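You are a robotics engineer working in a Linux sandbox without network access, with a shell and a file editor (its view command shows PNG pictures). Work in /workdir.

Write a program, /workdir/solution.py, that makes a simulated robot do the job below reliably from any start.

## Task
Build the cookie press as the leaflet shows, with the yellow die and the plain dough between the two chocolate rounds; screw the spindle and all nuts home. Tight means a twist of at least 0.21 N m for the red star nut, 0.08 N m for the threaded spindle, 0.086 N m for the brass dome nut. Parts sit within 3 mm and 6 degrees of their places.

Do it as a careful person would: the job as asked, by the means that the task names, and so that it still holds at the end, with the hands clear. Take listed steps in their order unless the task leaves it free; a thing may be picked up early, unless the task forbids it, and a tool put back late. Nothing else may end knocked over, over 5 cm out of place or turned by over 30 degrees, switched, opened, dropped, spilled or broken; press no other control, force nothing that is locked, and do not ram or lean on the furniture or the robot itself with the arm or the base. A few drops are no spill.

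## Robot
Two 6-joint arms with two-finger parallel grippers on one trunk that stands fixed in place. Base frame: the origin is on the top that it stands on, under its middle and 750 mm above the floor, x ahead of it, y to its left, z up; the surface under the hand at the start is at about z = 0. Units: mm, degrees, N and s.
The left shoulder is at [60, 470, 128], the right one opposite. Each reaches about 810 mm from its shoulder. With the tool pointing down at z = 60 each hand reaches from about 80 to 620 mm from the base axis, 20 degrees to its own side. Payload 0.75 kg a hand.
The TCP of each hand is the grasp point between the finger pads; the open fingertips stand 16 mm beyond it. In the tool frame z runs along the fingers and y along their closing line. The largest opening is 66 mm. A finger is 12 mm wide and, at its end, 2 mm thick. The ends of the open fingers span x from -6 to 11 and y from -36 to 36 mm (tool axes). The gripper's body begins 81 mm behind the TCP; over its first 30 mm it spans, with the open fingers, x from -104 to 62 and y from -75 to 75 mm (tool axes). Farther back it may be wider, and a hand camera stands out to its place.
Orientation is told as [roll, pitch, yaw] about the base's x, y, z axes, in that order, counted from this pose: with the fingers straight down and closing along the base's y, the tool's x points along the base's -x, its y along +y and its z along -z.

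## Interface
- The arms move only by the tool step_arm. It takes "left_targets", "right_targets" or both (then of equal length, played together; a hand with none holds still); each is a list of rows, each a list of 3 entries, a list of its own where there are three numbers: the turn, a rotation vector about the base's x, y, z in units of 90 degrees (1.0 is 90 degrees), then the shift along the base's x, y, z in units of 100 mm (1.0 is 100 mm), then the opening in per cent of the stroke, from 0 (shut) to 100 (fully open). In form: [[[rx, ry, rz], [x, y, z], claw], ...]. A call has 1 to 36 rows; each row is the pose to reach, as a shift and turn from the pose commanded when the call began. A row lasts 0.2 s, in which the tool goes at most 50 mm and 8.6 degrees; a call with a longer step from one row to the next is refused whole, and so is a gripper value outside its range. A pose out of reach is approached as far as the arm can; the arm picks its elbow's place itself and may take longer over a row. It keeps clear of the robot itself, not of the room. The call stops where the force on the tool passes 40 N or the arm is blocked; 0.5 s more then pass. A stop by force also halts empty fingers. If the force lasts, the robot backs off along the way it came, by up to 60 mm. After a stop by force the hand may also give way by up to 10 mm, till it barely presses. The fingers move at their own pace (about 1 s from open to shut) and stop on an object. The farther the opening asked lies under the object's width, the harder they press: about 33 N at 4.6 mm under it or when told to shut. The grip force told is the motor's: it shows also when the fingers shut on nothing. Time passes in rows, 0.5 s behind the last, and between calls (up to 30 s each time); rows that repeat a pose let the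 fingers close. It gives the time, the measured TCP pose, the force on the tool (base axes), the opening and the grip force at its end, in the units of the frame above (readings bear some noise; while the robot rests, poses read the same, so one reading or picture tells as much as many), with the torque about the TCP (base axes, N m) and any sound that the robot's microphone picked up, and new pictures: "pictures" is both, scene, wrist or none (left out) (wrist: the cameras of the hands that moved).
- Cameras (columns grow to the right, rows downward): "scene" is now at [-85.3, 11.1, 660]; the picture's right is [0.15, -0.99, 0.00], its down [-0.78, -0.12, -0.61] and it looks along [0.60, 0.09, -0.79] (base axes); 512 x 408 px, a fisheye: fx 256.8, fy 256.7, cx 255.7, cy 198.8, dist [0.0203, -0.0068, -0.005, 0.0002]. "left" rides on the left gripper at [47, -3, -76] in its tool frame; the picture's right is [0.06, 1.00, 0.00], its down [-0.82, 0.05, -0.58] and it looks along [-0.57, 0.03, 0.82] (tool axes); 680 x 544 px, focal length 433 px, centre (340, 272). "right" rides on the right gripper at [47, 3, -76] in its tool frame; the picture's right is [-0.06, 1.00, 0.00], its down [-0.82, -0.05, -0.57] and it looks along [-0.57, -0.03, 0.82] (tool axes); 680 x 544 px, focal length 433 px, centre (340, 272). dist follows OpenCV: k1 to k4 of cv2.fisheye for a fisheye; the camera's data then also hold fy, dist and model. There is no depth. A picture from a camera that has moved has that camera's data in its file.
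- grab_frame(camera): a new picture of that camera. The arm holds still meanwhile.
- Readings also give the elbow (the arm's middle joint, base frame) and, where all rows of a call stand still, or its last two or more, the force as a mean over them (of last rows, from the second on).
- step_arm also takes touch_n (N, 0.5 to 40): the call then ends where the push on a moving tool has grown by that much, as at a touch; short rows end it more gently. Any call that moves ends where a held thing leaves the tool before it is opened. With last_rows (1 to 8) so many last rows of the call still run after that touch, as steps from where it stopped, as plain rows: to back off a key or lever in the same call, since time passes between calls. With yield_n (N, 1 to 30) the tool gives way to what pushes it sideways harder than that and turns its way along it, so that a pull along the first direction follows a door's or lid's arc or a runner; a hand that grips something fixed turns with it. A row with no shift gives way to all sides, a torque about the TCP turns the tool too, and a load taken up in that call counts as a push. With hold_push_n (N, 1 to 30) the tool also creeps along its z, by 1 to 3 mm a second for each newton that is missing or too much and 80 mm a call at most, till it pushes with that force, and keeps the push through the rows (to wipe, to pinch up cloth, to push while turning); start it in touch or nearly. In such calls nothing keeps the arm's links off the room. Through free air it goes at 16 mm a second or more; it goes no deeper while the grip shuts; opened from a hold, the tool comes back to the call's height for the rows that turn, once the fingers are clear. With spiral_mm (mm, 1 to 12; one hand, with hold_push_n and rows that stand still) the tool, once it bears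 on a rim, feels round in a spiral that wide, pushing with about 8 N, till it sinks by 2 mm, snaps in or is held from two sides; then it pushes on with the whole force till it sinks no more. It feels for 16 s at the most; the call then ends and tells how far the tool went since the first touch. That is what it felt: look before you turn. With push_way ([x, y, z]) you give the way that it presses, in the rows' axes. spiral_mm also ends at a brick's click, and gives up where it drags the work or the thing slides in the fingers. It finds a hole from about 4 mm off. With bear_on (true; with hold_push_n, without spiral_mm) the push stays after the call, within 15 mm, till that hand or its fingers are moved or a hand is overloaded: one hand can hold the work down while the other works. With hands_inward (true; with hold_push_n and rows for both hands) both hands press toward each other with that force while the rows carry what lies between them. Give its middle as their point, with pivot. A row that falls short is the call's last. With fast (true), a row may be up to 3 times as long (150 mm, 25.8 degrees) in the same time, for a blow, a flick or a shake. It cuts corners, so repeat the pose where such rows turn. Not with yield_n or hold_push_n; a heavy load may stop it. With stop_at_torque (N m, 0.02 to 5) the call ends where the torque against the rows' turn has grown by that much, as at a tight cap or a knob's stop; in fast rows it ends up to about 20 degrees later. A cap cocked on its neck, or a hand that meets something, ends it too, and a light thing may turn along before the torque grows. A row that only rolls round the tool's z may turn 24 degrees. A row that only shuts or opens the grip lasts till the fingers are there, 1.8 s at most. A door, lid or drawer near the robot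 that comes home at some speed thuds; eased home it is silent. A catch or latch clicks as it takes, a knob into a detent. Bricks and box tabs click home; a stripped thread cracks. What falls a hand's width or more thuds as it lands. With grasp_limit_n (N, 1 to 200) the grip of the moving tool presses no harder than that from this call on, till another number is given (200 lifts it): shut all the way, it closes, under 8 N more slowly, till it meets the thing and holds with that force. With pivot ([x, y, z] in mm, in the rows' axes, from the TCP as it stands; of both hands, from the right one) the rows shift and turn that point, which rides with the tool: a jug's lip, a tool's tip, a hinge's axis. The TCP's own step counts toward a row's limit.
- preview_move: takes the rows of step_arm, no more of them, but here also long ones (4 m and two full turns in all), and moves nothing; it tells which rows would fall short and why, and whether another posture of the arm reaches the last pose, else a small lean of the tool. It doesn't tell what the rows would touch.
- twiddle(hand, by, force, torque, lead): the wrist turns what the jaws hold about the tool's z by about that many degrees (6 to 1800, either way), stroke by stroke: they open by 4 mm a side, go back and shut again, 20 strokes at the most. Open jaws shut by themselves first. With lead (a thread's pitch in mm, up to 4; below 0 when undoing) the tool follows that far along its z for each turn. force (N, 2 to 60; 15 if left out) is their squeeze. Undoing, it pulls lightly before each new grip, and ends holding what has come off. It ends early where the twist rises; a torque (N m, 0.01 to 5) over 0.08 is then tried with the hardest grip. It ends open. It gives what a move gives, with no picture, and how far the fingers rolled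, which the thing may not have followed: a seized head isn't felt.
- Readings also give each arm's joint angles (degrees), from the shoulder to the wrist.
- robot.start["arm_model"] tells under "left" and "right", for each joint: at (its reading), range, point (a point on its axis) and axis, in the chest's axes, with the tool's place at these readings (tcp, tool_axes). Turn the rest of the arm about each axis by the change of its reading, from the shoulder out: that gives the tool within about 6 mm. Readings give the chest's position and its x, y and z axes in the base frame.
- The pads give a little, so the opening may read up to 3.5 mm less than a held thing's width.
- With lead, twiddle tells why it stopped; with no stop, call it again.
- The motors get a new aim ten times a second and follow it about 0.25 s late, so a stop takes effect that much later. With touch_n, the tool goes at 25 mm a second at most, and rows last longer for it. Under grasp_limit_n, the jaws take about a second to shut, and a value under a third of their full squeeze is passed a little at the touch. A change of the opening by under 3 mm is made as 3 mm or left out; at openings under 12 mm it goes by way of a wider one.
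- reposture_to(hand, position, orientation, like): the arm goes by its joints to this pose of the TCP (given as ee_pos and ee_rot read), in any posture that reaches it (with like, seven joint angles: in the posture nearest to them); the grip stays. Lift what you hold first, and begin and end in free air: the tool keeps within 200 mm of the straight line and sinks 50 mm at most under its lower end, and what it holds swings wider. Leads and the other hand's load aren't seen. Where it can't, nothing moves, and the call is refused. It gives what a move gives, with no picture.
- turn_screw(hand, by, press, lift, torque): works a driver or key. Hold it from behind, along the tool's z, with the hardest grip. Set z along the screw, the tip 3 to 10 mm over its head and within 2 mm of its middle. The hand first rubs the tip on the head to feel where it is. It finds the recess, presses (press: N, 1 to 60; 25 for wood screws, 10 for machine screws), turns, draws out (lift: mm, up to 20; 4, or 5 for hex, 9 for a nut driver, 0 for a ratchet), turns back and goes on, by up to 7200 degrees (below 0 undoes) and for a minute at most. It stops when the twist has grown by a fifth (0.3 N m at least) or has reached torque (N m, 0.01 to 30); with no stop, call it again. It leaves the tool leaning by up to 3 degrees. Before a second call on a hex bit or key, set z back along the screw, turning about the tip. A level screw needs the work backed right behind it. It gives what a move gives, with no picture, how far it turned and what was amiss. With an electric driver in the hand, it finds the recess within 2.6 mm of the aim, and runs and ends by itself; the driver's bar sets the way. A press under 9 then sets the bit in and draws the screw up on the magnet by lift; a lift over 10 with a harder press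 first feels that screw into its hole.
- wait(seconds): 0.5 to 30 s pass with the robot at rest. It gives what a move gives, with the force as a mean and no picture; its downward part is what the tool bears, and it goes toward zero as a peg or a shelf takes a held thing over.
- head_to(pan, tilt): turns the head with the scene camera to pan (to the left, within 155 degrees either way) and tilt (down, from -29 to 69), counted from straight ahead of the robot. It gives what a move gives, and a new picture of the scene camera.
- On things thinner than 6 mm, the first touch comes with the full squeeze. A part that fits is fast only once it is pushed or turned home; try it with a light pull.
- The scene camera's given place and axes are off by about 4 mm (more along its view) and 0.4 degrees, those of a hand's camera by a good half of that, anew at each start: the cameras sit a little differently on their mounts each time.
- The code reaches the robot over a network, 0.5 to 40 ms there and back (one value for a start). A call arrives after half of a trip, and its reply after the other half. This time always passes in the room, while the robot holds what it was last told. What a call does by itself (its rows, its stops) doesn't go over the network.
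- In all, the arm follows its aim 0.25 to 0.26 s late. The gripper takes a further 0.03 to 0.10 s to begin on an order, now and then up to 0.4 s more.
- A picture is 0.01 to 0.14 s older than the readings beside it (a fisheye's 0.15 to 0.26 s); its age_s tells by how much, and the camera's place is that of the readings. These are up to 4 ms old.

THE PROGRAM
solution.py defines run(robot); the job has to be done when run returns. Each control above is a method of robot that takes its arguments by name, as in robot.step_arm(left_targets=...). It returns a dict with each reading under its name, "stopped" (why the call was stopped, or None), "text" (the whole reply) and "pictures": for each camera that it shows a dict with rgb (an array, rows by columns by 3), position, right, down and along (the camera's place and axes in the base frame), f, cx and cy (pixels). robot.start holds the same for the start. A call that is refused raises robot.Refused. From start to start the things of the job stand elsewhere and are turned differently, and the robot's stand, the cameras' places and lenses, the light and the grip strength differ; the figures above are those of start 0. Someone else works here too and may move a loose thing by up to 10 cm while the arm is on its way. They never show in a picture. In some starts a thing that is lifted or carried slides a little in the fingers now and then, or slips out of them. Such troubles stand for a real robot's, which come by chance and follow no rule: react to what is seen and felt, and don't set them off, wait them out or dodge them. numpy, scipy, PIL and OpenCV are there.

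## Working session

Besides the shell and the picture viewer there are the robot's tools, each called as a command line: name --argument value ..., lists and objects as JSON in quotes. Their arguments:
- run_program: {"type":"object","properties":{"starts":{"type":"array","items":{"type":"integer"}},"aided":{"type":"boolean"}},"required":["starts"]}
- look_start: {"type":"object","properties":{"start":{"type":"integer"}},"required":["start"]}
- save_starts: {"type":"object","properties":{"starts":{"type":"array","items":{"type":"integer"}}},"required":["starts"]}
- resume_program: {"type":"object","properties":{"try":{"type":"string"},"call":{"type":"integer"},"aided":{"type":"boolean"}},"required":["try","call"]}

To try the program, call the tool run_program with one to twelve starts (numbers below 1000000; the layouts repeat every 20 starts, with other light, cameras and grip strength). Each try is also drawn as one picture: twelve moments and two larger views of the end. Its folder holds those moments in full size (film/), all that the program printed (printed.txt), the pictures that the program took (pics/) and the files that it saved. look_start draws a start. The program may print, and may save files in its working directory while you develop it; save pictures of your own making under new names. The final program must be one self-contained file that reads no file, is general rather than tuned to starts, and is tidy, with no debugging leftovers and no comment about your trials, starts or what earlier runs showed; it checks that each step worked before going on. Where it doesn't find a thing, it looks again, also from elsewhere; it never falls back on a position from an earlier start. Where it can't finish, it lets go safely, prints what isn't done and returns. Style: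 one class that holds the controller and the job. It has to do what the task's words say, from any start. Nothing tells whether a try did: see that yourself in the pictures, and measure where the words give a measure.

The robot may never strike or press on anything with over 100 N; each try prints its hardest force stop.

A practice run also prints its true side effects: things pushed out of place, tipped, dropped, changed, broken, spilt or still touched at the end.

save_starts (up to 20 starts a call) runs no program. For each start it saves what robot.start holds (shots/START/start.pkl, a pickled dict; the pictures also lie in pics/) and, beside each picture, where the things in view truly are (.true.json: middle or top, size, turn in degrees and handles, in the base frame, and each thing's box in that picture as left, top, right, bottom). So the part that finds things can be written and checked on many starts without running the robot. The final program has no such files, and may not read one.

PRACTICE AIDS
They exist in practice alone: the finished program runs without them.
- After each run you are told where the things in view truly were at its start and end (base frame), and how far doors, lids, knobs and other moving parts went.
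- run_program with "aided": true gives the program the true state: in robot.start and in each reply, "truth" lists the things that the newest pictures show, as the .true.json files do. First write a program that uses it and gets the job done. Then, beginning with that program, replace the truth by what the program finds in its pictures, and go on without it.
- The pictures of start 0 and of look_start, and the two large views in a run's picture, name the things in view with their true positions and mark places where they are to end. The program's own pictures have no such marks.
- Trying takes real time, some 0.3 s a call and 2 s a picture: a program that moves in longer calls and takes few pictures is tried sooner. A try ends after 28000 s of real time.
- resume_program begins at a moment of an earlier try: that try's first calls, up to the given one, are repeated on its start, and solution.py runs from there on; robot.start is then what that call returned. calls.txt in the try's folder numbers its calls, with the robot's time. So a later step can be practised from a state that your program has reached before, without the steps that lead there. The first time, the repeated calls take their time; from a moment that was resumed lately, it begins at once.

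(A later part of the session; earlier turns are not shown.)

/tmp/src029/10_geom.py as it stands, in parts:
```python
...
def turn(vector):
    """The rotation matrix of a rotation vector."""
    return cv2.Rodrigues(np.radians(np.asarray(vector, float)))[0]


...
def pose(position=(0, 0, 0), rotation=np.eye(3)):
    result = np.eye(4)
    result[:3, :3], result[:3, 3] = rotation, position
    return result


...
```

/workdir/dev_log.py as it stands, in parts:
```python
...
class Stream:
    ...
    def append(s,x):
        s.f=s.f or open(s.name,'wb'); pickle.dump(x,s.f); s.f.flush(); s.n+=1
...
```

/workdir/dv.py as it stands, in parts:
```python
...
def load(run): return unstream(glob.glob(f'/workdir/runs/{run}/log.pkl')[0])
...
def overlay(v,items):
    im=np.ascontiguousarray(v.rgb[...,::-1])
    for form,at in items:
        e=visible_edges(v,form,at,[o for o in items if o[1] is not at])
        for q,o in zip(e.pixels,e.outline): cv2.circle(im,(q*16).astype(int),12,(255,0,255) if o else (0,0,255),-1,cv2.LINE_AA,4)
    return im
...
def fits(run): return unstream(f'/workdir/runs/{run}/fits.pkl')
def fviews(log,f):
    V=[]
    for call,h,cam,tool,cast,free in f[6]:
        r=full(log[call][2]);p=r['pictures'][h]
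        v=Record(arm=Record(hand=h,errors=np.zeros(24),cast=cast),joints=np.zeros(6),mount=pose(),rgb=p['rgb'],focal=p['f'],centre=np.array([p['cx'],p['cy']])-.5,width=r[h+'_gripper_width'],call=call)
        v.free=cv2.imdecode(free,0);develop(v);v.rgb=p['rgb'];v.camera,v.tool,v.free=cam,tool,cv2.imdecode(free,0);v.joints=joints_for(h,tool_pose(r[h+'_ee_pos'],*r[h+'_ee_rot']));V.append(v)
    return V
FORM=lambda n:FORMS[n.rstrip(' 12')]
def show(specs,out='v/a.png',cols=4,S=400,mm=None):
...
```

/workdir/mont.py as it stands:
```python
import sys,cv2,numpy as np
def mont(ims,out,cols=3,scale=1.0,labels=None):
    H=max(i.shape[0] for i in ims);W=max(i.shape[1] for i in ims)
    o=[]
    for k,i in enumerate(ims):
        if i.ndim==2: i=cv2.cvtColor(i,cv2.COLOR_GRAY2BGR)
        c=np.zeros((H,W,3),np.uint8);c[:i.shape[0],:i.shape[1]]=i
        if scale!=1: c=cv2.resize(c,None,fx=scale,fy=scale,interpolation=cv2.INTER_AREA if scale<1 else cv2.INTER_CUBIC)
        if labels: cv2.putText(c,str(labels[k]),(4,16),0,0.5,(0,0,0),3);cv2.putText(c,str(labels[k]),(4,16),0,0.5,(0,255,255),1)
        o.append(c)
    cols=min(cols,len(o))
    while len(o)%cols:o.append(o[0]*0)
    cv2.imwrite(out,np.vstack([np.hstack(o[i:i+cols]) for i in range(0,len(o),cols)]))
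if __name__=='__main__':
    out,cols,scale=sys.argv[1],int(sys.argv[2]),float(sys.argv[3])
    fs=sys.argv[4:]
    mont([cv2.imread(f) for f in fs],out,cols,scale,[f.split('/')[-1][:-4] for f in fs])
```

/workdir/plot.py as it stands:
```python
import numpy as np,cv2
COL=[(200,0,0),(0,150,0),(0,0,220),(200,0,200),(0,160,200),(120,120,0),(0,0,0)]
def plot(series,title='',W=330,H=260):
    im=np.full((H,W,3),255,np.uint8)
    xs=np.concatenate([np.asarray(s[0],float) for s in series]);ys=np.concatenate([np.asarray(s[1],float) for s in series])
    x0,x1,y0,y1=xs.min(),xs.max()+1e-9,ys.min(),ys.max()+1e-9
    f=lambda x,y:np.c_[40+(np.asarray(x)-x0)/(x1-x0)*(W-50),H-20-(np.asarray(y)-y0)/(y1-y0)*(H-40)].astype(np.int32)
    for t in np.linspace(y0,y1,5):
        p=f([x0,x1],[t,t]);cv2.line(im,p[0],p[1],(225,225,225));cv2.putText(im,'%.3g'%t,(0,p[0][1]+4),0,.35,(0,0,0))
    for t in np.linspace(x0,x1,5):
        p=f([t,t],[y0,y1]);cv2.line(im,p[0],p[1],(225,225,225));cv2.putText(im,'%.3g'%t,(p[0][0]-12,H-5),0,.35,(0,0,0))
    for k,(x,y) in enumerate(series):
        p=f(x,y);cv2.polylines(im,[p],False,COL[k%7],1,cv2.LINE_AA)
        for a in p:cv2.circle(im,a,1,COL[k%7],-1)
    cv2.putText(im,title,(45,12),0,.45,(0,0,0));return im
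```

View /workdir/v/a.png

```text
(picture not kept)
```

```bash
cd /workdir && cat > /tmp/a.py <<'E'
from dv import *
log=load('029_start54')
for k in list(range(305,310))+list(range(365,376)):
    r=log[k][2];t=[(x['centre'],x['yaw'],x['tilt']) for x in r.get('truth') or [] if 'base' in x['name']]
    print(k,len(log[k][1].get('left_targets',[])),r['left_ee_pos'],r['left_ee_rot'],r['left_ft_force'],r['left_ft_torque'],r['left_gripper_width'],[p.get('age_s') for p in (r.get('pictures') or {}).values()],t)
ims=[]
for f in fits('029_start54'):
    if f[1]=='base' and f[0] in (309,371,373):
        for v in fviews(log,f): ims.append(overlay(v,[(FORM('base'),pose((157.5,57.58,-1.5),turn(Z*154.7)))]))
cv2.imwrite('v/a.png',np.vstack([np.hstack(ims[:3]),np.hstack(ims[3:6])]))
E
./py /tmp/a.py
```

```text
305 1 [173.6, 108.9, 174.8] [1.8, -12.1, -100.8] [2.8, -6.0, 1.1] [0.08, 0.05, -0.05] 63.7 [0.112] [([163.0, 58.0, 101.0], 154.0, 0)]
306 7 [185.5, 88.4, 146.2] [2.1, -30.2, -122.0] [0.0, -1.6, 2.8] [0.09, 0.04, -0.01] 63.7 [] [([163.0, 58.0, 101.0], 154.0, 0)]
307 1 [185.6, 88.7, 145.6] [2.2, -30.2, -122.2] [0.1, -1.7, 2.5] [0.09, 0.01, -0.01] 63.7 [0.124] [([163.0, 58.0, 101.0], 154.0, 0)]
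308 18 [157.0, 53.8, 163.7] [-0.3, 7.0, -56.5] [-2.5, 7.9, -1.7] [-0.13, 0.01, -0.04] 63.7 [] [([163.0, 58.0, 101.0], 154.0, 0)]
309 1 [157.0, 53.7, 163.4] [-0.3, 7.1, -56.5] [-1.5, 7.3, -1.9] [-0.05, 0.03, -0.06] 63.7 [0.102] [([163.0, 58.0, 101.0], 154.0, 0)]
365 1 [139.6, 63.0, 125.1] [-0.6, -11.4, -53.0] [0.8, 0.0, -3.6] [-0.1, -0.02, 0.03] 63.5 [0.099] [([157.0, 55.0, 101.0], 150.0, 0)]
366 25 [192.6, 57.4, 257.4] [2.7, 10.7, -166.4] [-2.4, 6.9, -4.3] [-0.04, 0.08, 0.08] 63.5 [] [([157.0, 55.0, 101.0], 150.0, 0)]
367 1 [192.7, 57.3, 257.5] [2.8, 10.7, -166.4] [-2.7, 6.7, -3.8] [-0.06, 0.03, 0.03] 63.5 [0.112] [([157.0, 55.0, 101.0], 150.0, 0)]
368 24 [157.8, 53.9, 162.5] [-0.1, 7.3, -55.9] [0.0, -1.6, 2.9] [0.04, 0.07, 0.09] 63.5 [] [([157.0, 55.0, 101.0], 150.0, 0)]
369 1 [157.7, 53.9, 162.2] [-0.1, 7.3, -55.9] [0.2, -2.1, 2.9] [0.05, 0.02, 0.06] 63.5 [0.109] [([157.0, 55.0, 101.0], 150.0, 0)]
370 22 [210.6, 84.3, 207.4] [2.4, -9.7, -144.0] [2.7, -7.1, 1.7] [0.02, 0.03, 0.06] 63.5 [] [([157.0, 55.0, 101.0], 150.0, 0)]
371 1 [210.7, 84.4, 207.4] [2.5, -9.7, -144.2] [1.7, -4.7, 0.4] [-0.03, -0.02, 0.11] 63.5 [0.118] [([157.0, 55.0, 101.0], 150.0, 0)]
372 10 [180.8, 142.7, 180.7] [2.1, -31.1, -100.7] [3.1, -3.9, 1.8] [0.06, 0.08, -0.13] 63.5 [] [([157.0, 55.0, 101.0], 150.0, 0)]
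373 1 [180.9, 142.9, 180.6] [2.0, -31.1, -100.6] [3.0, -5.6, 0.7] [0.01, 0.1, -0.08] 63.5 [0.125] [([157.0, 55.0, 101.0], 150.0, 0)]
374 5 [189.7, 184.2, 129.6] [2.3, -31.0, -100.4] [3.3, -4.1, 0.3] [0.01, 0.07, -0.06] 63.5 [] [([157.0, 55.0, 101.0], 150.0, 0)]
375 1 [190.6, 185.2, 129.3] [2.5, -30.7, -100.3] [2.9, -2.4, 0.3] [0.01, 0.08, -0.08] 63.5 [0.119] [([157.0, 55.0, 101.0], 150.0, 0)]
```

View /workdir/v/a.png

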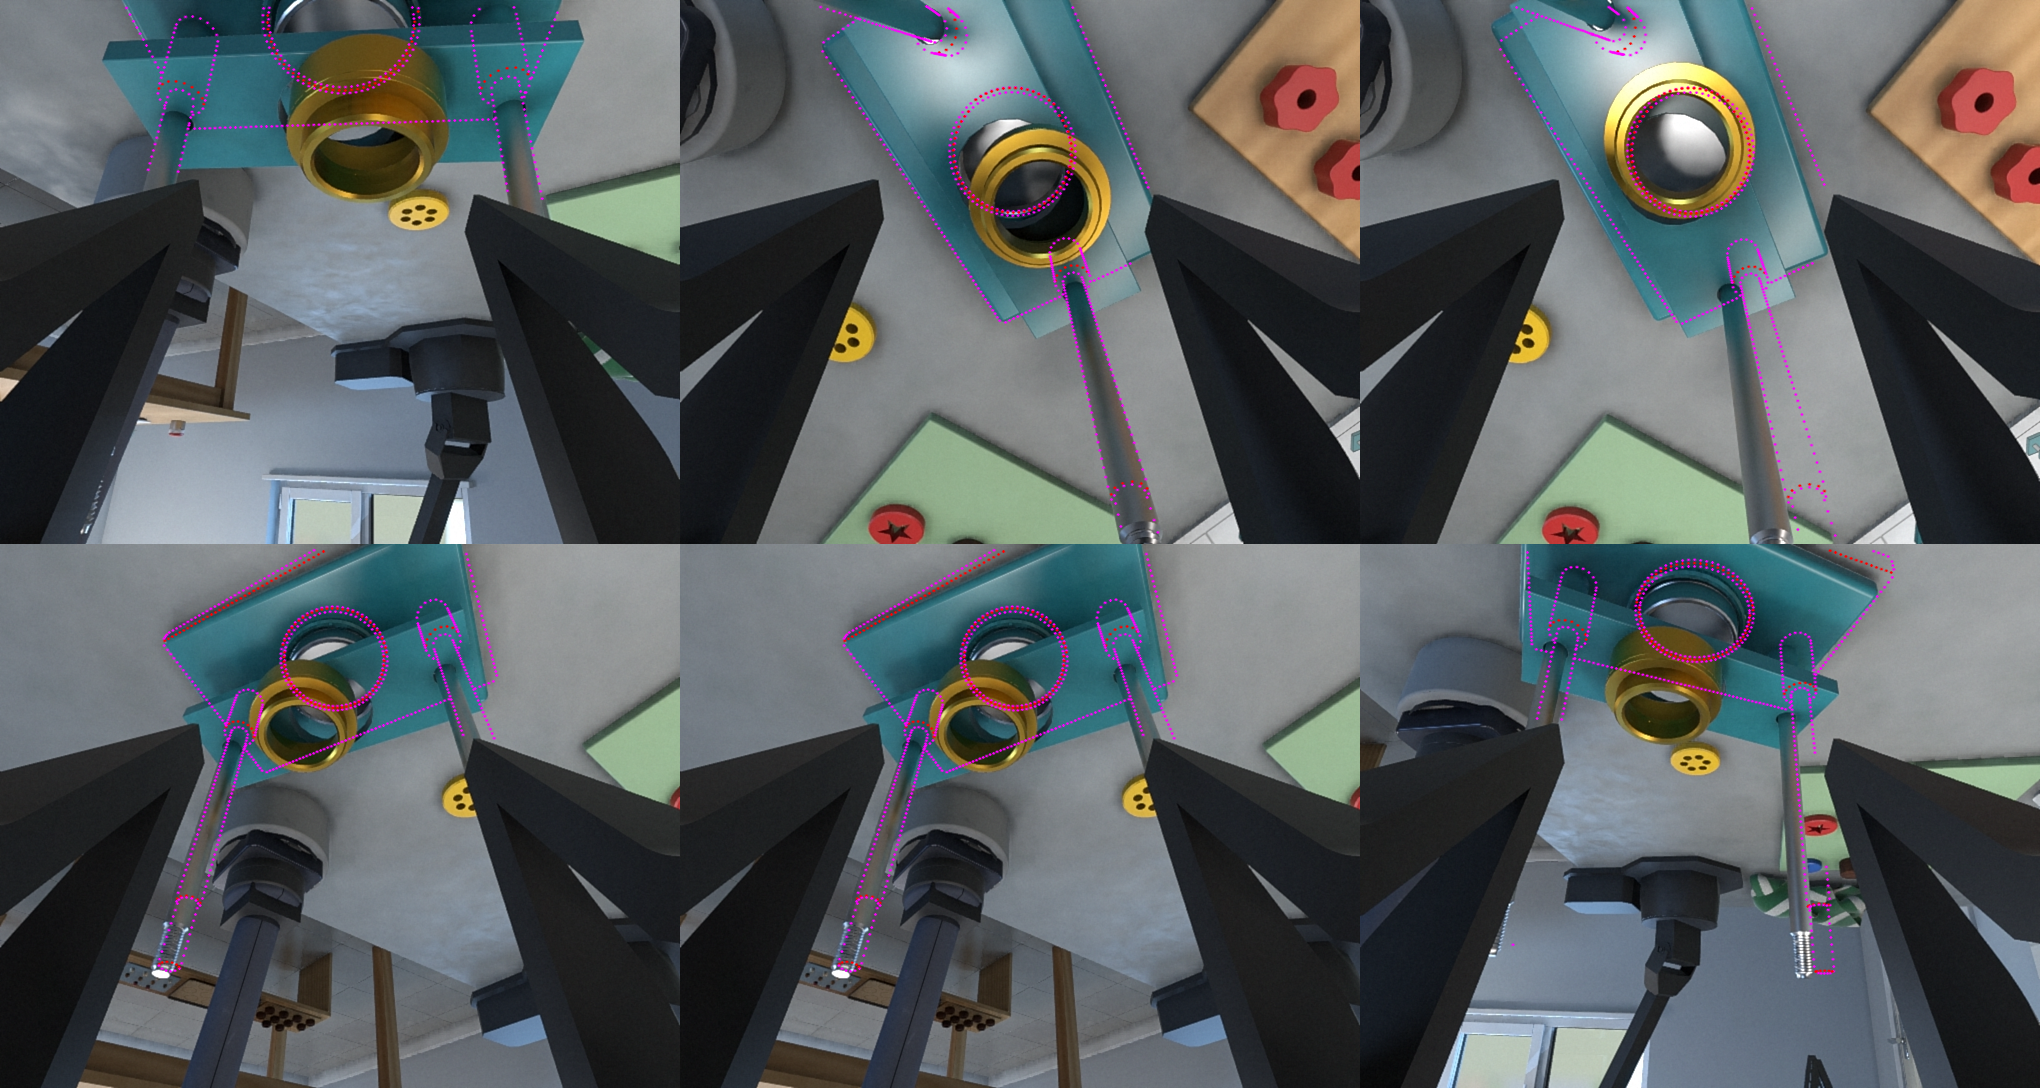

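```bash
cd /workdir && cat > exp/basemove.py <<'E'
# when did the base move (truth in pictures)? usage: NNN
from dv import *
for d in sorted(glob.glob(f'runs/{sys.argv[1]}_*')):
    log=load(d[5:]);last=None;out=[]
    for k,(n,a,r) in enumerate(log):
        if isinstance(r,str) or not r.get('pictures'): continue
        t=[np.r_[x['centre'][:2],x['yaw']] for x in r.get('truth') or [] if 'base' in x['name']]
        if t:
            if last is not None and np.abs(t[0]-last[1]).max()>1.5: out.append((last[0],k,(t[0]-last[1]).tolist()))
            last=k,t[0]
    print(d,out)
E
./py exp/basemove.py 029; ./py exp/basemove.py 028;  ./lv 029_start54 | awk -F'[][ ]' '$2>332 && $2<366' | cut -c1-130
```

```text
runs/029_start18 [(40, 65, [-120.0, -37.0, -339.0]), (70, 84, [-1.0, 25.0, 16.0])]
runs/029_start21 [(40, 81, [-235.0, -8.0, 93.0]), (85, 104, [-26.0, 16.0, -8.0])]
runs/029_start30 [(40, 78, [-96.0, -33.0, -4.0]), (82, 129, [14.0, -24.0, 22.0])]
runs/029_start37 [(40, 71, [-212.0, 41.0, -28.0]), (75, 89, [6.0, -12.0, -9.0])]
runs/029_start39 [(40, 78, [-200.0, 35.0, 74.0]), (83, 99, [-3.0, -30.0, -19.0])]
runs/029_start45 [(40, 73, [-158.0, 3.0, 69.0]), (77, 102, [-73.0, -64.0, 37.0]), (154, 171, [-7.0, -19.0, 11.0])]
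runs/029_start54 [(40, 71, [-100.0, 78.0, 323.0]), (331, 365, [-6.0, -3.0, -4.0])]
runs/028_start10 [(40, 77, [-96.0, -39.0, -2.0])]
runs/028_start11 [(40, 69, [-111.0, 78.0, -21.0])]
runs/028_start12 [(40, 72, [-210.0, -55.0, -6.0])]
runs/028_start13 [(40, 80, [-224.0, -55.0, -66.0]), (85, 103, [-15.0, -51.0, 333.0])]
runs/028_start17 [(40, 71, [-211.0, 41.0, -31.0])]
runs/028_start26 [(40, 70, [-177.0, 47.0, -30.0])]
runs/028_start28 [(40, 72, [-185.0, 120.0, 332.0]), (77, 92, [-3.0, -19.0, -12.0])]
runs/028_start36 [(40, 71, [-186.0, -64.0, -336.0]), (76, 89, [-1.0, 18.0, 11.0])]
[333 599s] feel [-1.02 2.51 -7.98 0.78 0.13 -0.36] 0.0 [0.9,-2.4,1.8] 55.5
[334 600s] feel [-1.21 0.74 -3.96 0.27 -0.03 -0.4] 0.0 [1.3,-3.4,1.5] 55.5
[335 601s] feel [-2.1 -0.98 -0.18 -0.33 0.25 -0.23] 0.0 [1.6,-1.5,1.8] 55.5
[335 601s] settle [-2.1 -0.98 -0.18 -0.33 0.25 -0.23]
[336 602s] settle [-1.08 0.1 0.16 -0.09 -0.06 -0.25]
[337 603s] settle [-1.08 0.1 0.16 -0.09 -0.06 -0.25]
[338 604s] settle [-1.08 0.1 0.16 -0.09 -0.06 -0.25]
[339 605s] settle [-1.25 0.15 0.15 -0.15 0.02 -0.27]
[340 606s] settle [-0.99 0.1 0.26 -0.09 -0.06 -0.25]
[341 607s] settle [-0.77 0.2 0.27 -0.11 -0.21 -0.23]
[342 608s] trim [-0.89 1.06 -0.09]
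[343 608s] trim [-0.79 1.15 -0.09]
[344 609s] trim [-0.8 1.15 -0.09]
[345 610s] feel [-0.6 0.73 -4.72 0.23 -0.32 -0.17] 0.0 [4,-9,1.3] 55.5
[346 611s] trim [-0.6 0.63 -0.17]
[347 612s] trim [-0.65 0.5 -0.09]
[348 613s] trim [-0.13 -1.77 -0.25]
[349 614s] feel [0.09 -1.55 -2.28 -0.71 -0.59 0.15] 0.0 [3.7,-4.4,2.1] 55.5
[350 615s] trim [-0.77 -0.58 0.14]
[351 616s] trim [-0.7 -0.53 0.16]
[352 617s] trim [-0.72 -0.55 0.06]
[352 617s] feel [-0.72 -0.55 -0.01 -0.18 -0.27 0.06] 0.0 [4.5,-5.2,1.5] 55.5
[353 618s] feel [-0.82 -0.14 -3.13 -0.02 -0.15 0.16] 2.3 [4.4,-1.5,5.5] 55.5
[354 619s] feel [-1.14 1.44 -2.54 0.41 -0.05 0.09] 4.1 [5.2,-4.3,6.1] 55.5
[355 622s] stir 1.5 [-0.51 0.22 -1.52]
[356 622s] feel [-0.92 1.63 -0.84 0.75 -0.15 -0.05] 3.1 [4.7,-4.9,4.4] 55.5
[356 622s] entered cup 5.2 [0.92 -1.63 4.84 -0.75 0.15 0.05]
[357 623s] feel [-1.41 2.26 -3.94 0.82 -0.08 -0.1] 5.8 [4.8,-4.1,4.5] 55.5
[358 626s] stir 1.5 [-0.07 0.69 -2.69]
[359 627s] feel [-1.34 1.76 -0.85 0.9 0. -0.21] 3.5 [4.9,-6.6,2.9] 55.5
[360 628s] trim [-1.52 2.4 -0.]
[361 629s] trim [-0.78 2.01 -0.16]
[362 630s] trim [0.41 -0.02 -0.36]
[362 630s] lowered cup [-0.57 0.68 -0.32 -0.31 0.71 0.67]
[365 633s] travel left 18 2 [-76. 13. -22. 11. 96. 91.]
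```

```bash
cd /workdir && cat > /tmp/a.py <<'E'
from dv import *
import re,subprocess
for l in subprocess.getoutput('grep -a "ODD.*left the tool" runs/0*/log.txt').splitlines():
    run,k=re.match(r'runs/(.*)/log.txt:\[(\d+)',l).groups();k=int(k)
    if run[:3] in('016','017','018'): continue
    txt=open(f'runs/{run}/log.txt').read()
    g=[m for m in re.findall(r'\[(\d+) (\d+)s\] gripped (.*)',txt) if int(m[0])<=k][-1:]
    try: log=load(run)
    except Exception: print(run,k,g);continue
    h='left' if 'left_targets' in log[k][1] else 'right'
    print(run,k,g,round(log[k][2]['time_s']),log[k][2][h+'_ee_pos'],log[k][2]['stopped'][:18],len(log[k][1].get(h+'_targets',[])),'thud' in l)
E
./py /tmp/a.py
```

```text
023_start7 93 [('87', '174', 'dish 55.2 33.2')] 190 [174.7, 47.5, 137.2] stopped in row 8 ( 10 False
023_start7 2928 [('2924', '3854', 'star nut 1 26.9 32.2')] 3860 [178.9, 84.9, 316.4] stopped in row 6 ( 22 False
025_start1 633 [('628', '1007', 'star nut 1 26.9 33.0')] 1012 [97.6, 51.3, 211.0] stopped in row 1 ( 1 False
025_start4 587 [('568', '936', 'star nut 1 26.6 33.5')] 963 [203.4, 82.1, 214.6] stopped in row 1 ( 1 False
025_start4 609 [('604', '994', 'star nut 1 26.6 33.2')] 998 [203.8, 81.8, 215.2] stopped in row 1 ( 1 False
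025_start4 632 [('627', '1030', 'star nut 1 26.6 32.6')] 1034 [201.9, 81.3, 216.8] stopped in row 1 ( 1 False
025_start4 895 [('875', '1303', 'star nut 2 26.9 32.6')] 1333 [84.6, 35.6, 215.0] stopped in row 1 ( 1 False
025_start9 590 [('589', '999', 'spacer 2 16.3 32.9')] 1001 [152.2, -60.6, 154.8] stopped in row 5 ( 5 False
026_start24 114 [('112', '223', 'dish 55.0 32.3')] 229 [224.0, -4.3, 145.9] stopped in row 8 ( 28 False
026_start24 1115 [('1114', '1622', 'spindle 26.0 32.9')] 1624 [431.1, 381.2, 123.1] stopped in row 5 ( 5 False
026_start24 1134 [('1133', '1659', 'spindle 26.0 32.4')] 1661 [428.4, 380.6, 124.8] stopped in row 5 ( 5 False
028_start17 525 [('523', '850', 'spacer 2 16.0 22.7')] 853 [467.8, 409.0, 164.2] stopped in row 1 ( 18 False
029_start39 160 [('159', '314', 'cradle 57.5 25.5')] 316 [310.0, 334.0, 77.5] stopped in row 5 ( 5 False
029_start54 218 [('216', '389', 'cup 55.4 27.2')] 398 [218.3, -44.3, 190.6] stopped in row 10  25 True
```

```bash
cd /workdir && f(){ ./lv $1 | grep -v -e settle -e option -e trim | awk -F'[][ ]' "\$2>$2 && \$2<$3" | cut -c1-130; echo; }; f 029_start45 1410 1530 | grep -v feel; f 029_start39 1440 1490 | grep -v -e roll -e feel; cat > /tmp/a.py <<'E'
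from dv import *
show([('029_start45','dome',1424,1457),('029_start39','dome',1455,1462)],cols=5,S=380,mm=50)
E
./py /tmp/a.py
```

```text
[1412 1947s] travel right 18 1 [43. 21. -5. 29. 62. -81.]
[1414 1951s] fit dome nut 0.75 [-0.06 -0.48 -0.26 -0.51 -0.23 0.07] [320.36 75.35 0.31]
[1414 1951s] locate dome nut 0.76
[1414 1951s] within dome nut [160.61 -36.31 -243.64] 0.6
[1414 1951s] travel right 18 1 [21. -29. 19. -2. 99. 15.]
[1415 1956s] travel left 18 1 [-56. 27. -7. -3. 68. -2.]
[1417 1961s] fit dome nut 0.74 [-0.45 0.05 0.05 0. 0. -0.] [319.9 75.59 0.26]
[1424 1968s] gripped dome nut 23.7 31.2
[1425 1970s] travel left 18 2 [-77. 14. -30. -2. 105. 6.]
[1427 1974s] fit dome nut 0.6 [-0.01 1.87 -0.1 -13.19 -1.69 -1.83] [153.66 65.25 277.17]
[1427 1974s] travel left 18 1 [-74. 18. -36. -2. 106. 9.]
[1429 1977s] fit dome nut 0.58 [0. -0.01 -0.05 0.01 0.05 -0.02] [176.35 54.3 267.]
[1429 1977s] travel left 18 2 [-80. 17. -33. -2. 105. 2.]
[1431 1981s] fit dome nut 0.62 [-0.04 0.27 -0.09 0.03 0.01 -0.] [134.2 49.33 269.02]
[1431 1981s] fit base 0.69 [0.16 0.42 0.05 0.02 -0.07 0.05] [154.22 65.17 -1.12]
[1431 1981s] fit spindle 0.48 [-0.02 0.28 0.01 -0.04 0.01 0.07] [154.42 66. 166.92]
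[1431 1981s] replanned True
[1431 1981s] travel left 18 2 [-82. 4. -15. 8. 89. 135.]
[1446 2006s] stir 1.5 [-0.13 0.31 -0.14]
[1448 2010s] stir 2.5 [0.27 0.26 0.03]
[1449 2012s] stir 3.5 [-0.53 1.14 -0.43]
[1449 2012s] entered dome nut -4.2 [-0.95 1.41 15.16 -0.91 -0.77 -0.45]
[1452 2015s] fit dome nut 0.62 [1.32 0.8 -1.09 -3.14 -4.21 -2.97] [153.35 67.59 262.34]
[1452 2015s] travel left 18 1 [-86. 6. -17. 8. 91. 131.]
[1454 2018s] fit dome nut 0.64 [0.05 -0.16 0.04 -0.19 -0.04 -0.02] [129.43 55.37 267.27]
[1454 2018s] travel left 18 2 [-81. -1. -8. 7. 88. 136.]
[1456 2021s] fit dome nut 0.63 [-0.33 0.29 -0.09 0.05 0.22 0.02] [156.05 95.1 267.39]
[1456 2021s] fit base 0.75 [0.58 -0.76 -0. -0. 0.05 -0.28] [154.8 64.41 -1.12]
[1456 2021s] fit spindle 0.48 [0.28 -0.38 -0.06 -0.03 0.02 0.01] [155.42 64.86 166.86]
[1456 2021s] replanned True
[1456 2021s] travel left 18 2 [-80. 7. -20. 3. 94. 145.]
[1463 2034s] stir 1.5 [0.69 0.26 -0.03]
[1465 2038s] stir 2.5 [0.2 1.35 0.1]
[1466 2041s] stir 3.5 [-0.58 -1.71 -1.49]
[1466 2041s] entered dome nut -2.5 [0.42 0.05 13.49 -1.68 -0.31 0.16]
[1469 2044s] fit dome nut 0.62 [0.04 -0.19 0.1 0.04 0.14 -0.01] [155.03 64.45 264.73]
[1469 2044s] travel left 18 1 [-84. 8. -21. 4. 95. 141.]
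[1471 2046s] fit dome nut 0.64 [-0.23 0.22 -0.12 0.19 0.29 0.02] [127.35 58.3 267.95]
[1471 2046s] travel left 18 2 [-78. 2. -13. 3. 93. 146.]
[1473 2050s] fit dome nut 0.63 [0. -0.07 -0.05 0.04 0.19 0.01] [161.31 92.02 268.75]
[1473 2050s] fit base 0.79 [0.17 0.02 -0.05 0.01 -0.02 -0.17] [154.97 64.43 -1.17]
[1473 2050s] fit spindle 0.45 [-0.17 0.06 -0.02 -0.01 0.04 0.1] [155.35 64.92 166.79]
[1473 2050s] travel left 18 2 [-80. 7. -19. 4. 94. 144.]
[1481 2064s] stir 1.5 [0.07 -0.24 0.07]
[1483 2068s] stir 2.5 [-0.21 -0.09 -0.05]
[1484 2071s] stir 3.5 [-1.05 0.53 0.03]
[1484 2071s] entered dome nut -2.8 [-1.12 0.19 13.79 -1.33 -0.16 -0.38]
[1486 2073s] SETBACK dome nut the dome nut does not go in
[1486 2073s] travel left 18 3 [-52. 30. -7. -12. 67. -69.]
[1489 2086s] fit dome nut 0.61 [0.47 0.87 0.01 0.09 -0.1 -0.1] [320.01 74.86 19.84]
[1496 2094s] travel left 18 1 [-45. 26. -30. -30. 107. 115.]
[1498 2102s] travel left 18 1 [-40. -10. 19. -33. 77. 87.]
[1500 2105s] fit base 0.79 [-0.81 -0.18 -0.15 0.31 -0.23 0.53] [154.16 64.25 -1.32]
[1500 2105s] locate base 0.78
[1500 2105s] travel left 18 1 [-47. -0. 10. -9. 70. 33.]
[1502 2112s] travel left 18 1 [-55. 25. -18. -12. 85. -63.]
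[1504 2117s] fit dome nut 0.8 [0.87 1.1 -4.27 0.42 0.2 -0.13] [320.37 74.32 1.41]
[1504 2117s] locate dome nut 0.81
[1504 2117s] within dome nut [161. -37.71 -244.5] 0.3
[1504 2117s] travel left 18 1 [-56. 23. -26. -12. 95. -66.]
[1506 2120s] review dome nut 0.96
[1506 2120s] within dome nut [161. -37.71 -244.5] 0.3
[1506 2120s] travel left 18 1 [-56. 27. -7. -3. 68. 2.]
[1508 2125s] fit dome nut 0.74 [-0.15 0.37 0.16 0. 0. -0.] [320.8 74.83 -0.53]
[1513 2131s] gripped dome nut 23.8 30.9
[1514 2133s] travel left 18 3 [-76. 14. -31. -2. 105. 6.]
[1516 2138s] fit dome nut 0.61 [0.41 0.82 0.08 0.06 -0.03 -0.01] [158.09 63.68 276.77]
[1516 2138s] travel left 18 1 [-73. 18. -36. -2. 106. 9.]
[1518 2141s] fit dome nut 0.6 [0.01 -0.14 0.24 0.1 0. -0.] [178.89 54.46 265.8]
[1518 2141s] travel left 18 2 [-80. 17. -34. -2. 105. 2.]
[1520 2144s] fit dome nut 0.59 [0.13 -0.11 0.21 -0.04 -0.13 -0.01] [134.5 47.63 270.23]
[1520 2144s] fit base 0.73 [-0.01 0.67 -0.14 0.03 -0.14 -0.3] [154.03 64.85 -0.59]
[1520 2144s] fit spindle 0.47 [-0.32 0.46 -0.05 -0.01 -0. 0.03] [154.33 65.83 167.32]
[1520 2144s] travel left 18 1 [-77. 14. -29. -3. 104. 6.]

[1442 1988s] fit dome nut 0.77 [-0.16 -0.33 -0.35 -0.65 0.14 0.17] [333.84 44.81 0.29]
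[1442 1988s] locate dome nut 0.77
[1442 1988s] within dome nut [46.7 161.75 -247.63] 0.4
[1442 1988s] travel right 18 1 [20. -30. 20. 1. 99. 21.]
[1443 1993s] travel left 18 1 [-54. 33. -18. -6. 78. 2.]
[1445 1998s] fit dome nut 0.75 [0.25 -1.02 0.34 0. 0. -0.] [334.16 43.92 0.61]
[1454 2007s] gripped dome nut 24.1 26.2
[1455 2008s] travel left 18 3 [-73. 16. -35. -6. 112. -0.]
[1457 2014s] fit dome nut 0.56 [-0.16 -0.01 0.51 0.56 0.01 0.] [165.15 53.7 281.43]
[1457 2014s] travel left 18 1 [-70. 20. -40. -6. 113. 3.]
[1459 2017s] fit dome nut 0.58 [-0.17 -0.25 0.18 0.01 -0.02 0.01] [193.05 44.19 274.73]
[1459 2017s] travel left 18 2 [-77. 20. -39. -6. 113. -4.]
[1461 2020s] fit dome nut 0.66 [-0.39 0.79 4.48 -13.37 -3.23 1.92] [144.97 33.05 278.]
[1461 2020s] fit base 0.63 [-0.54 0.84 -0.03 -0. 0.01 -0.05] [163.32 53.92 0.96]
[1461 2020s] fit spindle 0.48 [0.06 -0.19 -0.08 -0.02 0.01 0.03] [164.36 54.11 171.36]
[1461 2020s] replanned True
[1461 2020s] travel left 18 2 [-78. 7. -18. 3. 95. 137.]
[1472 2041s] stir 1.5 [0.33 0.29 -0.16]
[1474 2045s] stir 2.5 [0.91 -0.48 -0.25]
[1476 2049s] stir 3.5 [0.1 0.06 -0.55]
[1476 2049s] entered dome nut 1.5 [2.78 -0.68 9.48 -1.03 -1.01 -0.58]
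[1476 2049s] lowered dome nut [2.78 -0.68 9.48 -1.04 -1. 0.]
[1476 2049s] STATE dome nut call 1476
```

View /workdir/v/a.png

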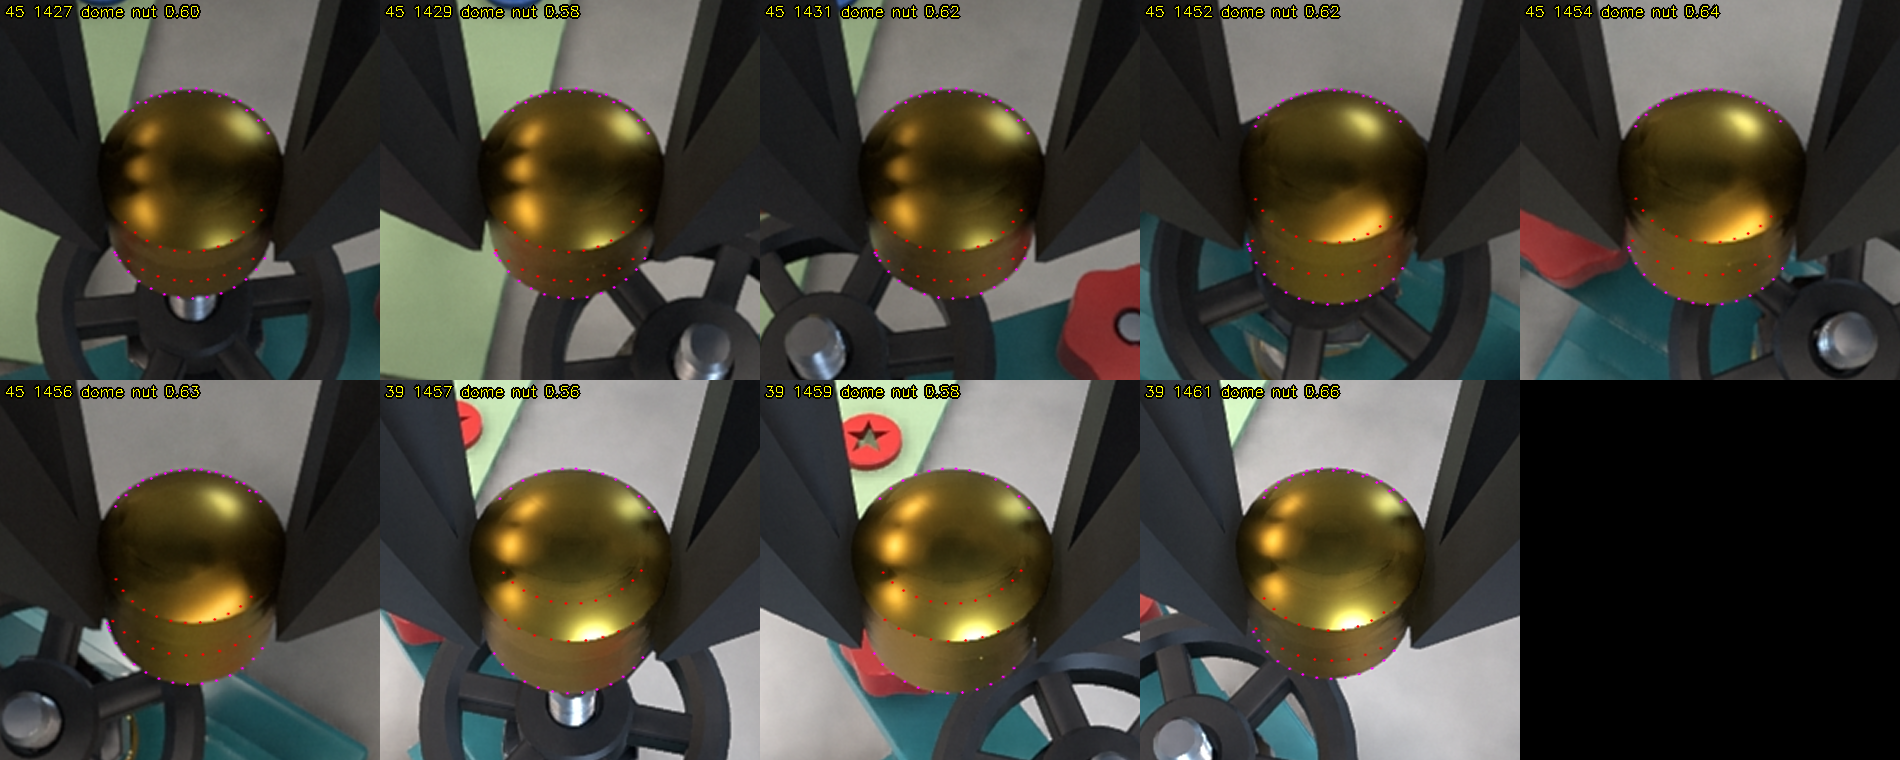

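```bash
cd /workdir
cat ed.py; cat exp/rand.py exp/chain.py; cat > /tmp/a.py <<'E'
from dv import *
for d in sorted(glob.glob('runs/02[6-9]_*')):
    F=fits(d[5:])
    print(d[5:],[(round(np.degrees(np.arcsin(f[6][0][3][2,0]))),round(f[4],2)) for f in F if f[1]=='holder'][:3], {f[1][:9]:round(np.degrees(np.arcsin(f[6][0][3][2,0]))) for f in F if len(f[6])==1 and f[1]not in('base','spindle') and abs(f[6][0][3][2,0])>.45})
E
./py /tmp/a.py
```

```text
import glob
def sub(a,b,n=1):
    hit=[f for f in glob.glob('/workdir/src/*.py') if a in open(f).read()]
    assert len(hit)==1,(hit,a)
    s=open(hit[0]).read();assert s.count(a)==n,(s.count(a),a)
    open(hit[0],'w').write(s.replace(a,b))
def fn(name,new):
    import re
    for f in glob.glob('/workdir/src/*.py'):
        s=open(f).read();m=re.search(r'^( *)def %s\(.*\n(?:(?:\1 +.*)?\n)*'%name,s,re.M)
        if m:
            tail=m.group(0)[len(m.group(0).rstrip('\n')):]
            open(f,'w').write(s[:m.start()]+(new.strip('\n')+tail if new else '')+s[m.end():]);return
    raise KeyError(name)
# random displacements / falls: is there a chain of grips?
from exp.chain import *
import copy
RUNS=['028_start11','028_start12','028_start13','028_start26','028_start28','028_start36','027_start20','027_start25','027_start35','027_start29']
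def work(job):
    k,fall,seed=job;r=np.random.default_rng(seed*100+k);run=RUNS[seed%len(RUNS)]
    s=state(run,k);st=LEAFLET[k];th=s.things[st.part];f=th.form;t=time.time()
    P=np.vstack([carry(a,g.skin) for g,a in s.others(th)]+[s.fixtures[s.fixtures[:,2]!=10]]);B=s.fixtures[s.fixtures[:,2]==10]
    body=hand_body(0,f.skin);body.limits=body.limits[-1:]
    for _ in range(3000):
        d=turn(Z*r.uniform(0,360))@X*r.uniform(30,200 if fall else 100)
        at=laid(f,middle_of(f,th.at)*[1,1,0]+d,r.uniform(0,360),max(f.tilts[:2])) if fall else moved(th.at,d)
        at=moved(at,-Z*lowest(f,at))
        on=norm((B-middle_of(f,at))[:,:2]).min()<6
        if on: at=moved(at,Z*10.2)
        elif hand_gap(body,at,B-Z*3)<3: continue
        if hand_gap(body,at,P)>3 and at[0,3]<s.leaflet[:,0].min()+10: break
    s.put(th,at)
    return k,fall,'%s(%d,%d,h%d) '%(run[-2:],*middle_of(f,at)[:2],heading(at[:3,2]))+chain_plan(s,th,st)
from multiprocessing import Pool
J=[(k,fall,seed) for k,fall,n in eval(sys.argv[1]) for seed in range(n)]
R=Pool(2).map(work,J,1)
for key in dict.fromkeys(r[:2] for r in R):
    T=[r[2] for r in R if r[:2]==key]
    print(LEAFLET[key[0]].part,key[1],'moves',[t.count('>')//2 for t in T if 'NONE' not in t],[t for t in T if 'NONE' in t])
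import dv
from dv import *
dv.dbg=lambda *a:0
def chain_plan(s,th,st):
    txt=''
    def d(p): g=inverse(th.at)@p.pick;return '%s%d/%d'%(p.arm.hand[0],round(angle(g[:3,2],-Z)),th.grasp.opening)
    for _ in range(3):
        p=s.plan(th,[s.seat_of(st)],st)
        if p: return txt+d(p)
        q=next(filter(None,(s.plan(th,*x) for x in s.stands_for(th))),None)
        if not q: break
        txt+=d(q);s.put(th,q.place@inverse(q.pick)@th.at);txt+='>(%d,%d,t%d)>'%(*th.at[:2,3],angle(th.at[:3,2],Z))
    return txt+'NONE'
026_start22 [(-40, np.float64(0.69))] {'barrel': -30, 'piston': -40}
026_start23 [] {}
026_start24 [(-30, np.float64(0.74))] {'dome nut': -30}
026_start27 [] {'barrel': -29}
027_start20 [(-40, np.float64(0.81))] {}
027_start25 [(-40, np.float64(0.72))] {}
027_start29 [(-40, np.float64(0.81))] {}
027_start34 [] {}
027_start35 [(-40, np.float64(0.73))] {}
027_start43 [(-30, np.float64(0.79))] {}
028_start10 [] {}
028_start11 [(-40, np.float64(0.77))] {}
028_start12 [(-30, np.float64(0.78))] {}
028_start13 [(-31, np.float64(0.81))] {'yellow di': -30, 'cup': -30}
028_start17 [] {}
028_start26 [(-40, np.float64(0.73)), (-39, np.float64(0.7))] {}
028_start28 [(60, np.float64(0.71))] {}
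028_start36 [(-40, np.float64(0.69))] {}
029_start18 [(-30, np.float64(0.8))] {}
029_start21 [(-40, np.float64(0.66))] {'barrel': -31}
029_start30 [(-30, np.float64(0.8))] {}
029_start37 [(-70, 0.0), (-67, 0.0), (-67, 0.0)] {}
029_start39 [(-30, np.float64(0.78))] {}
029_start45 [(-40, np.float64(0.67))] {}
029_start54 [] {}
```

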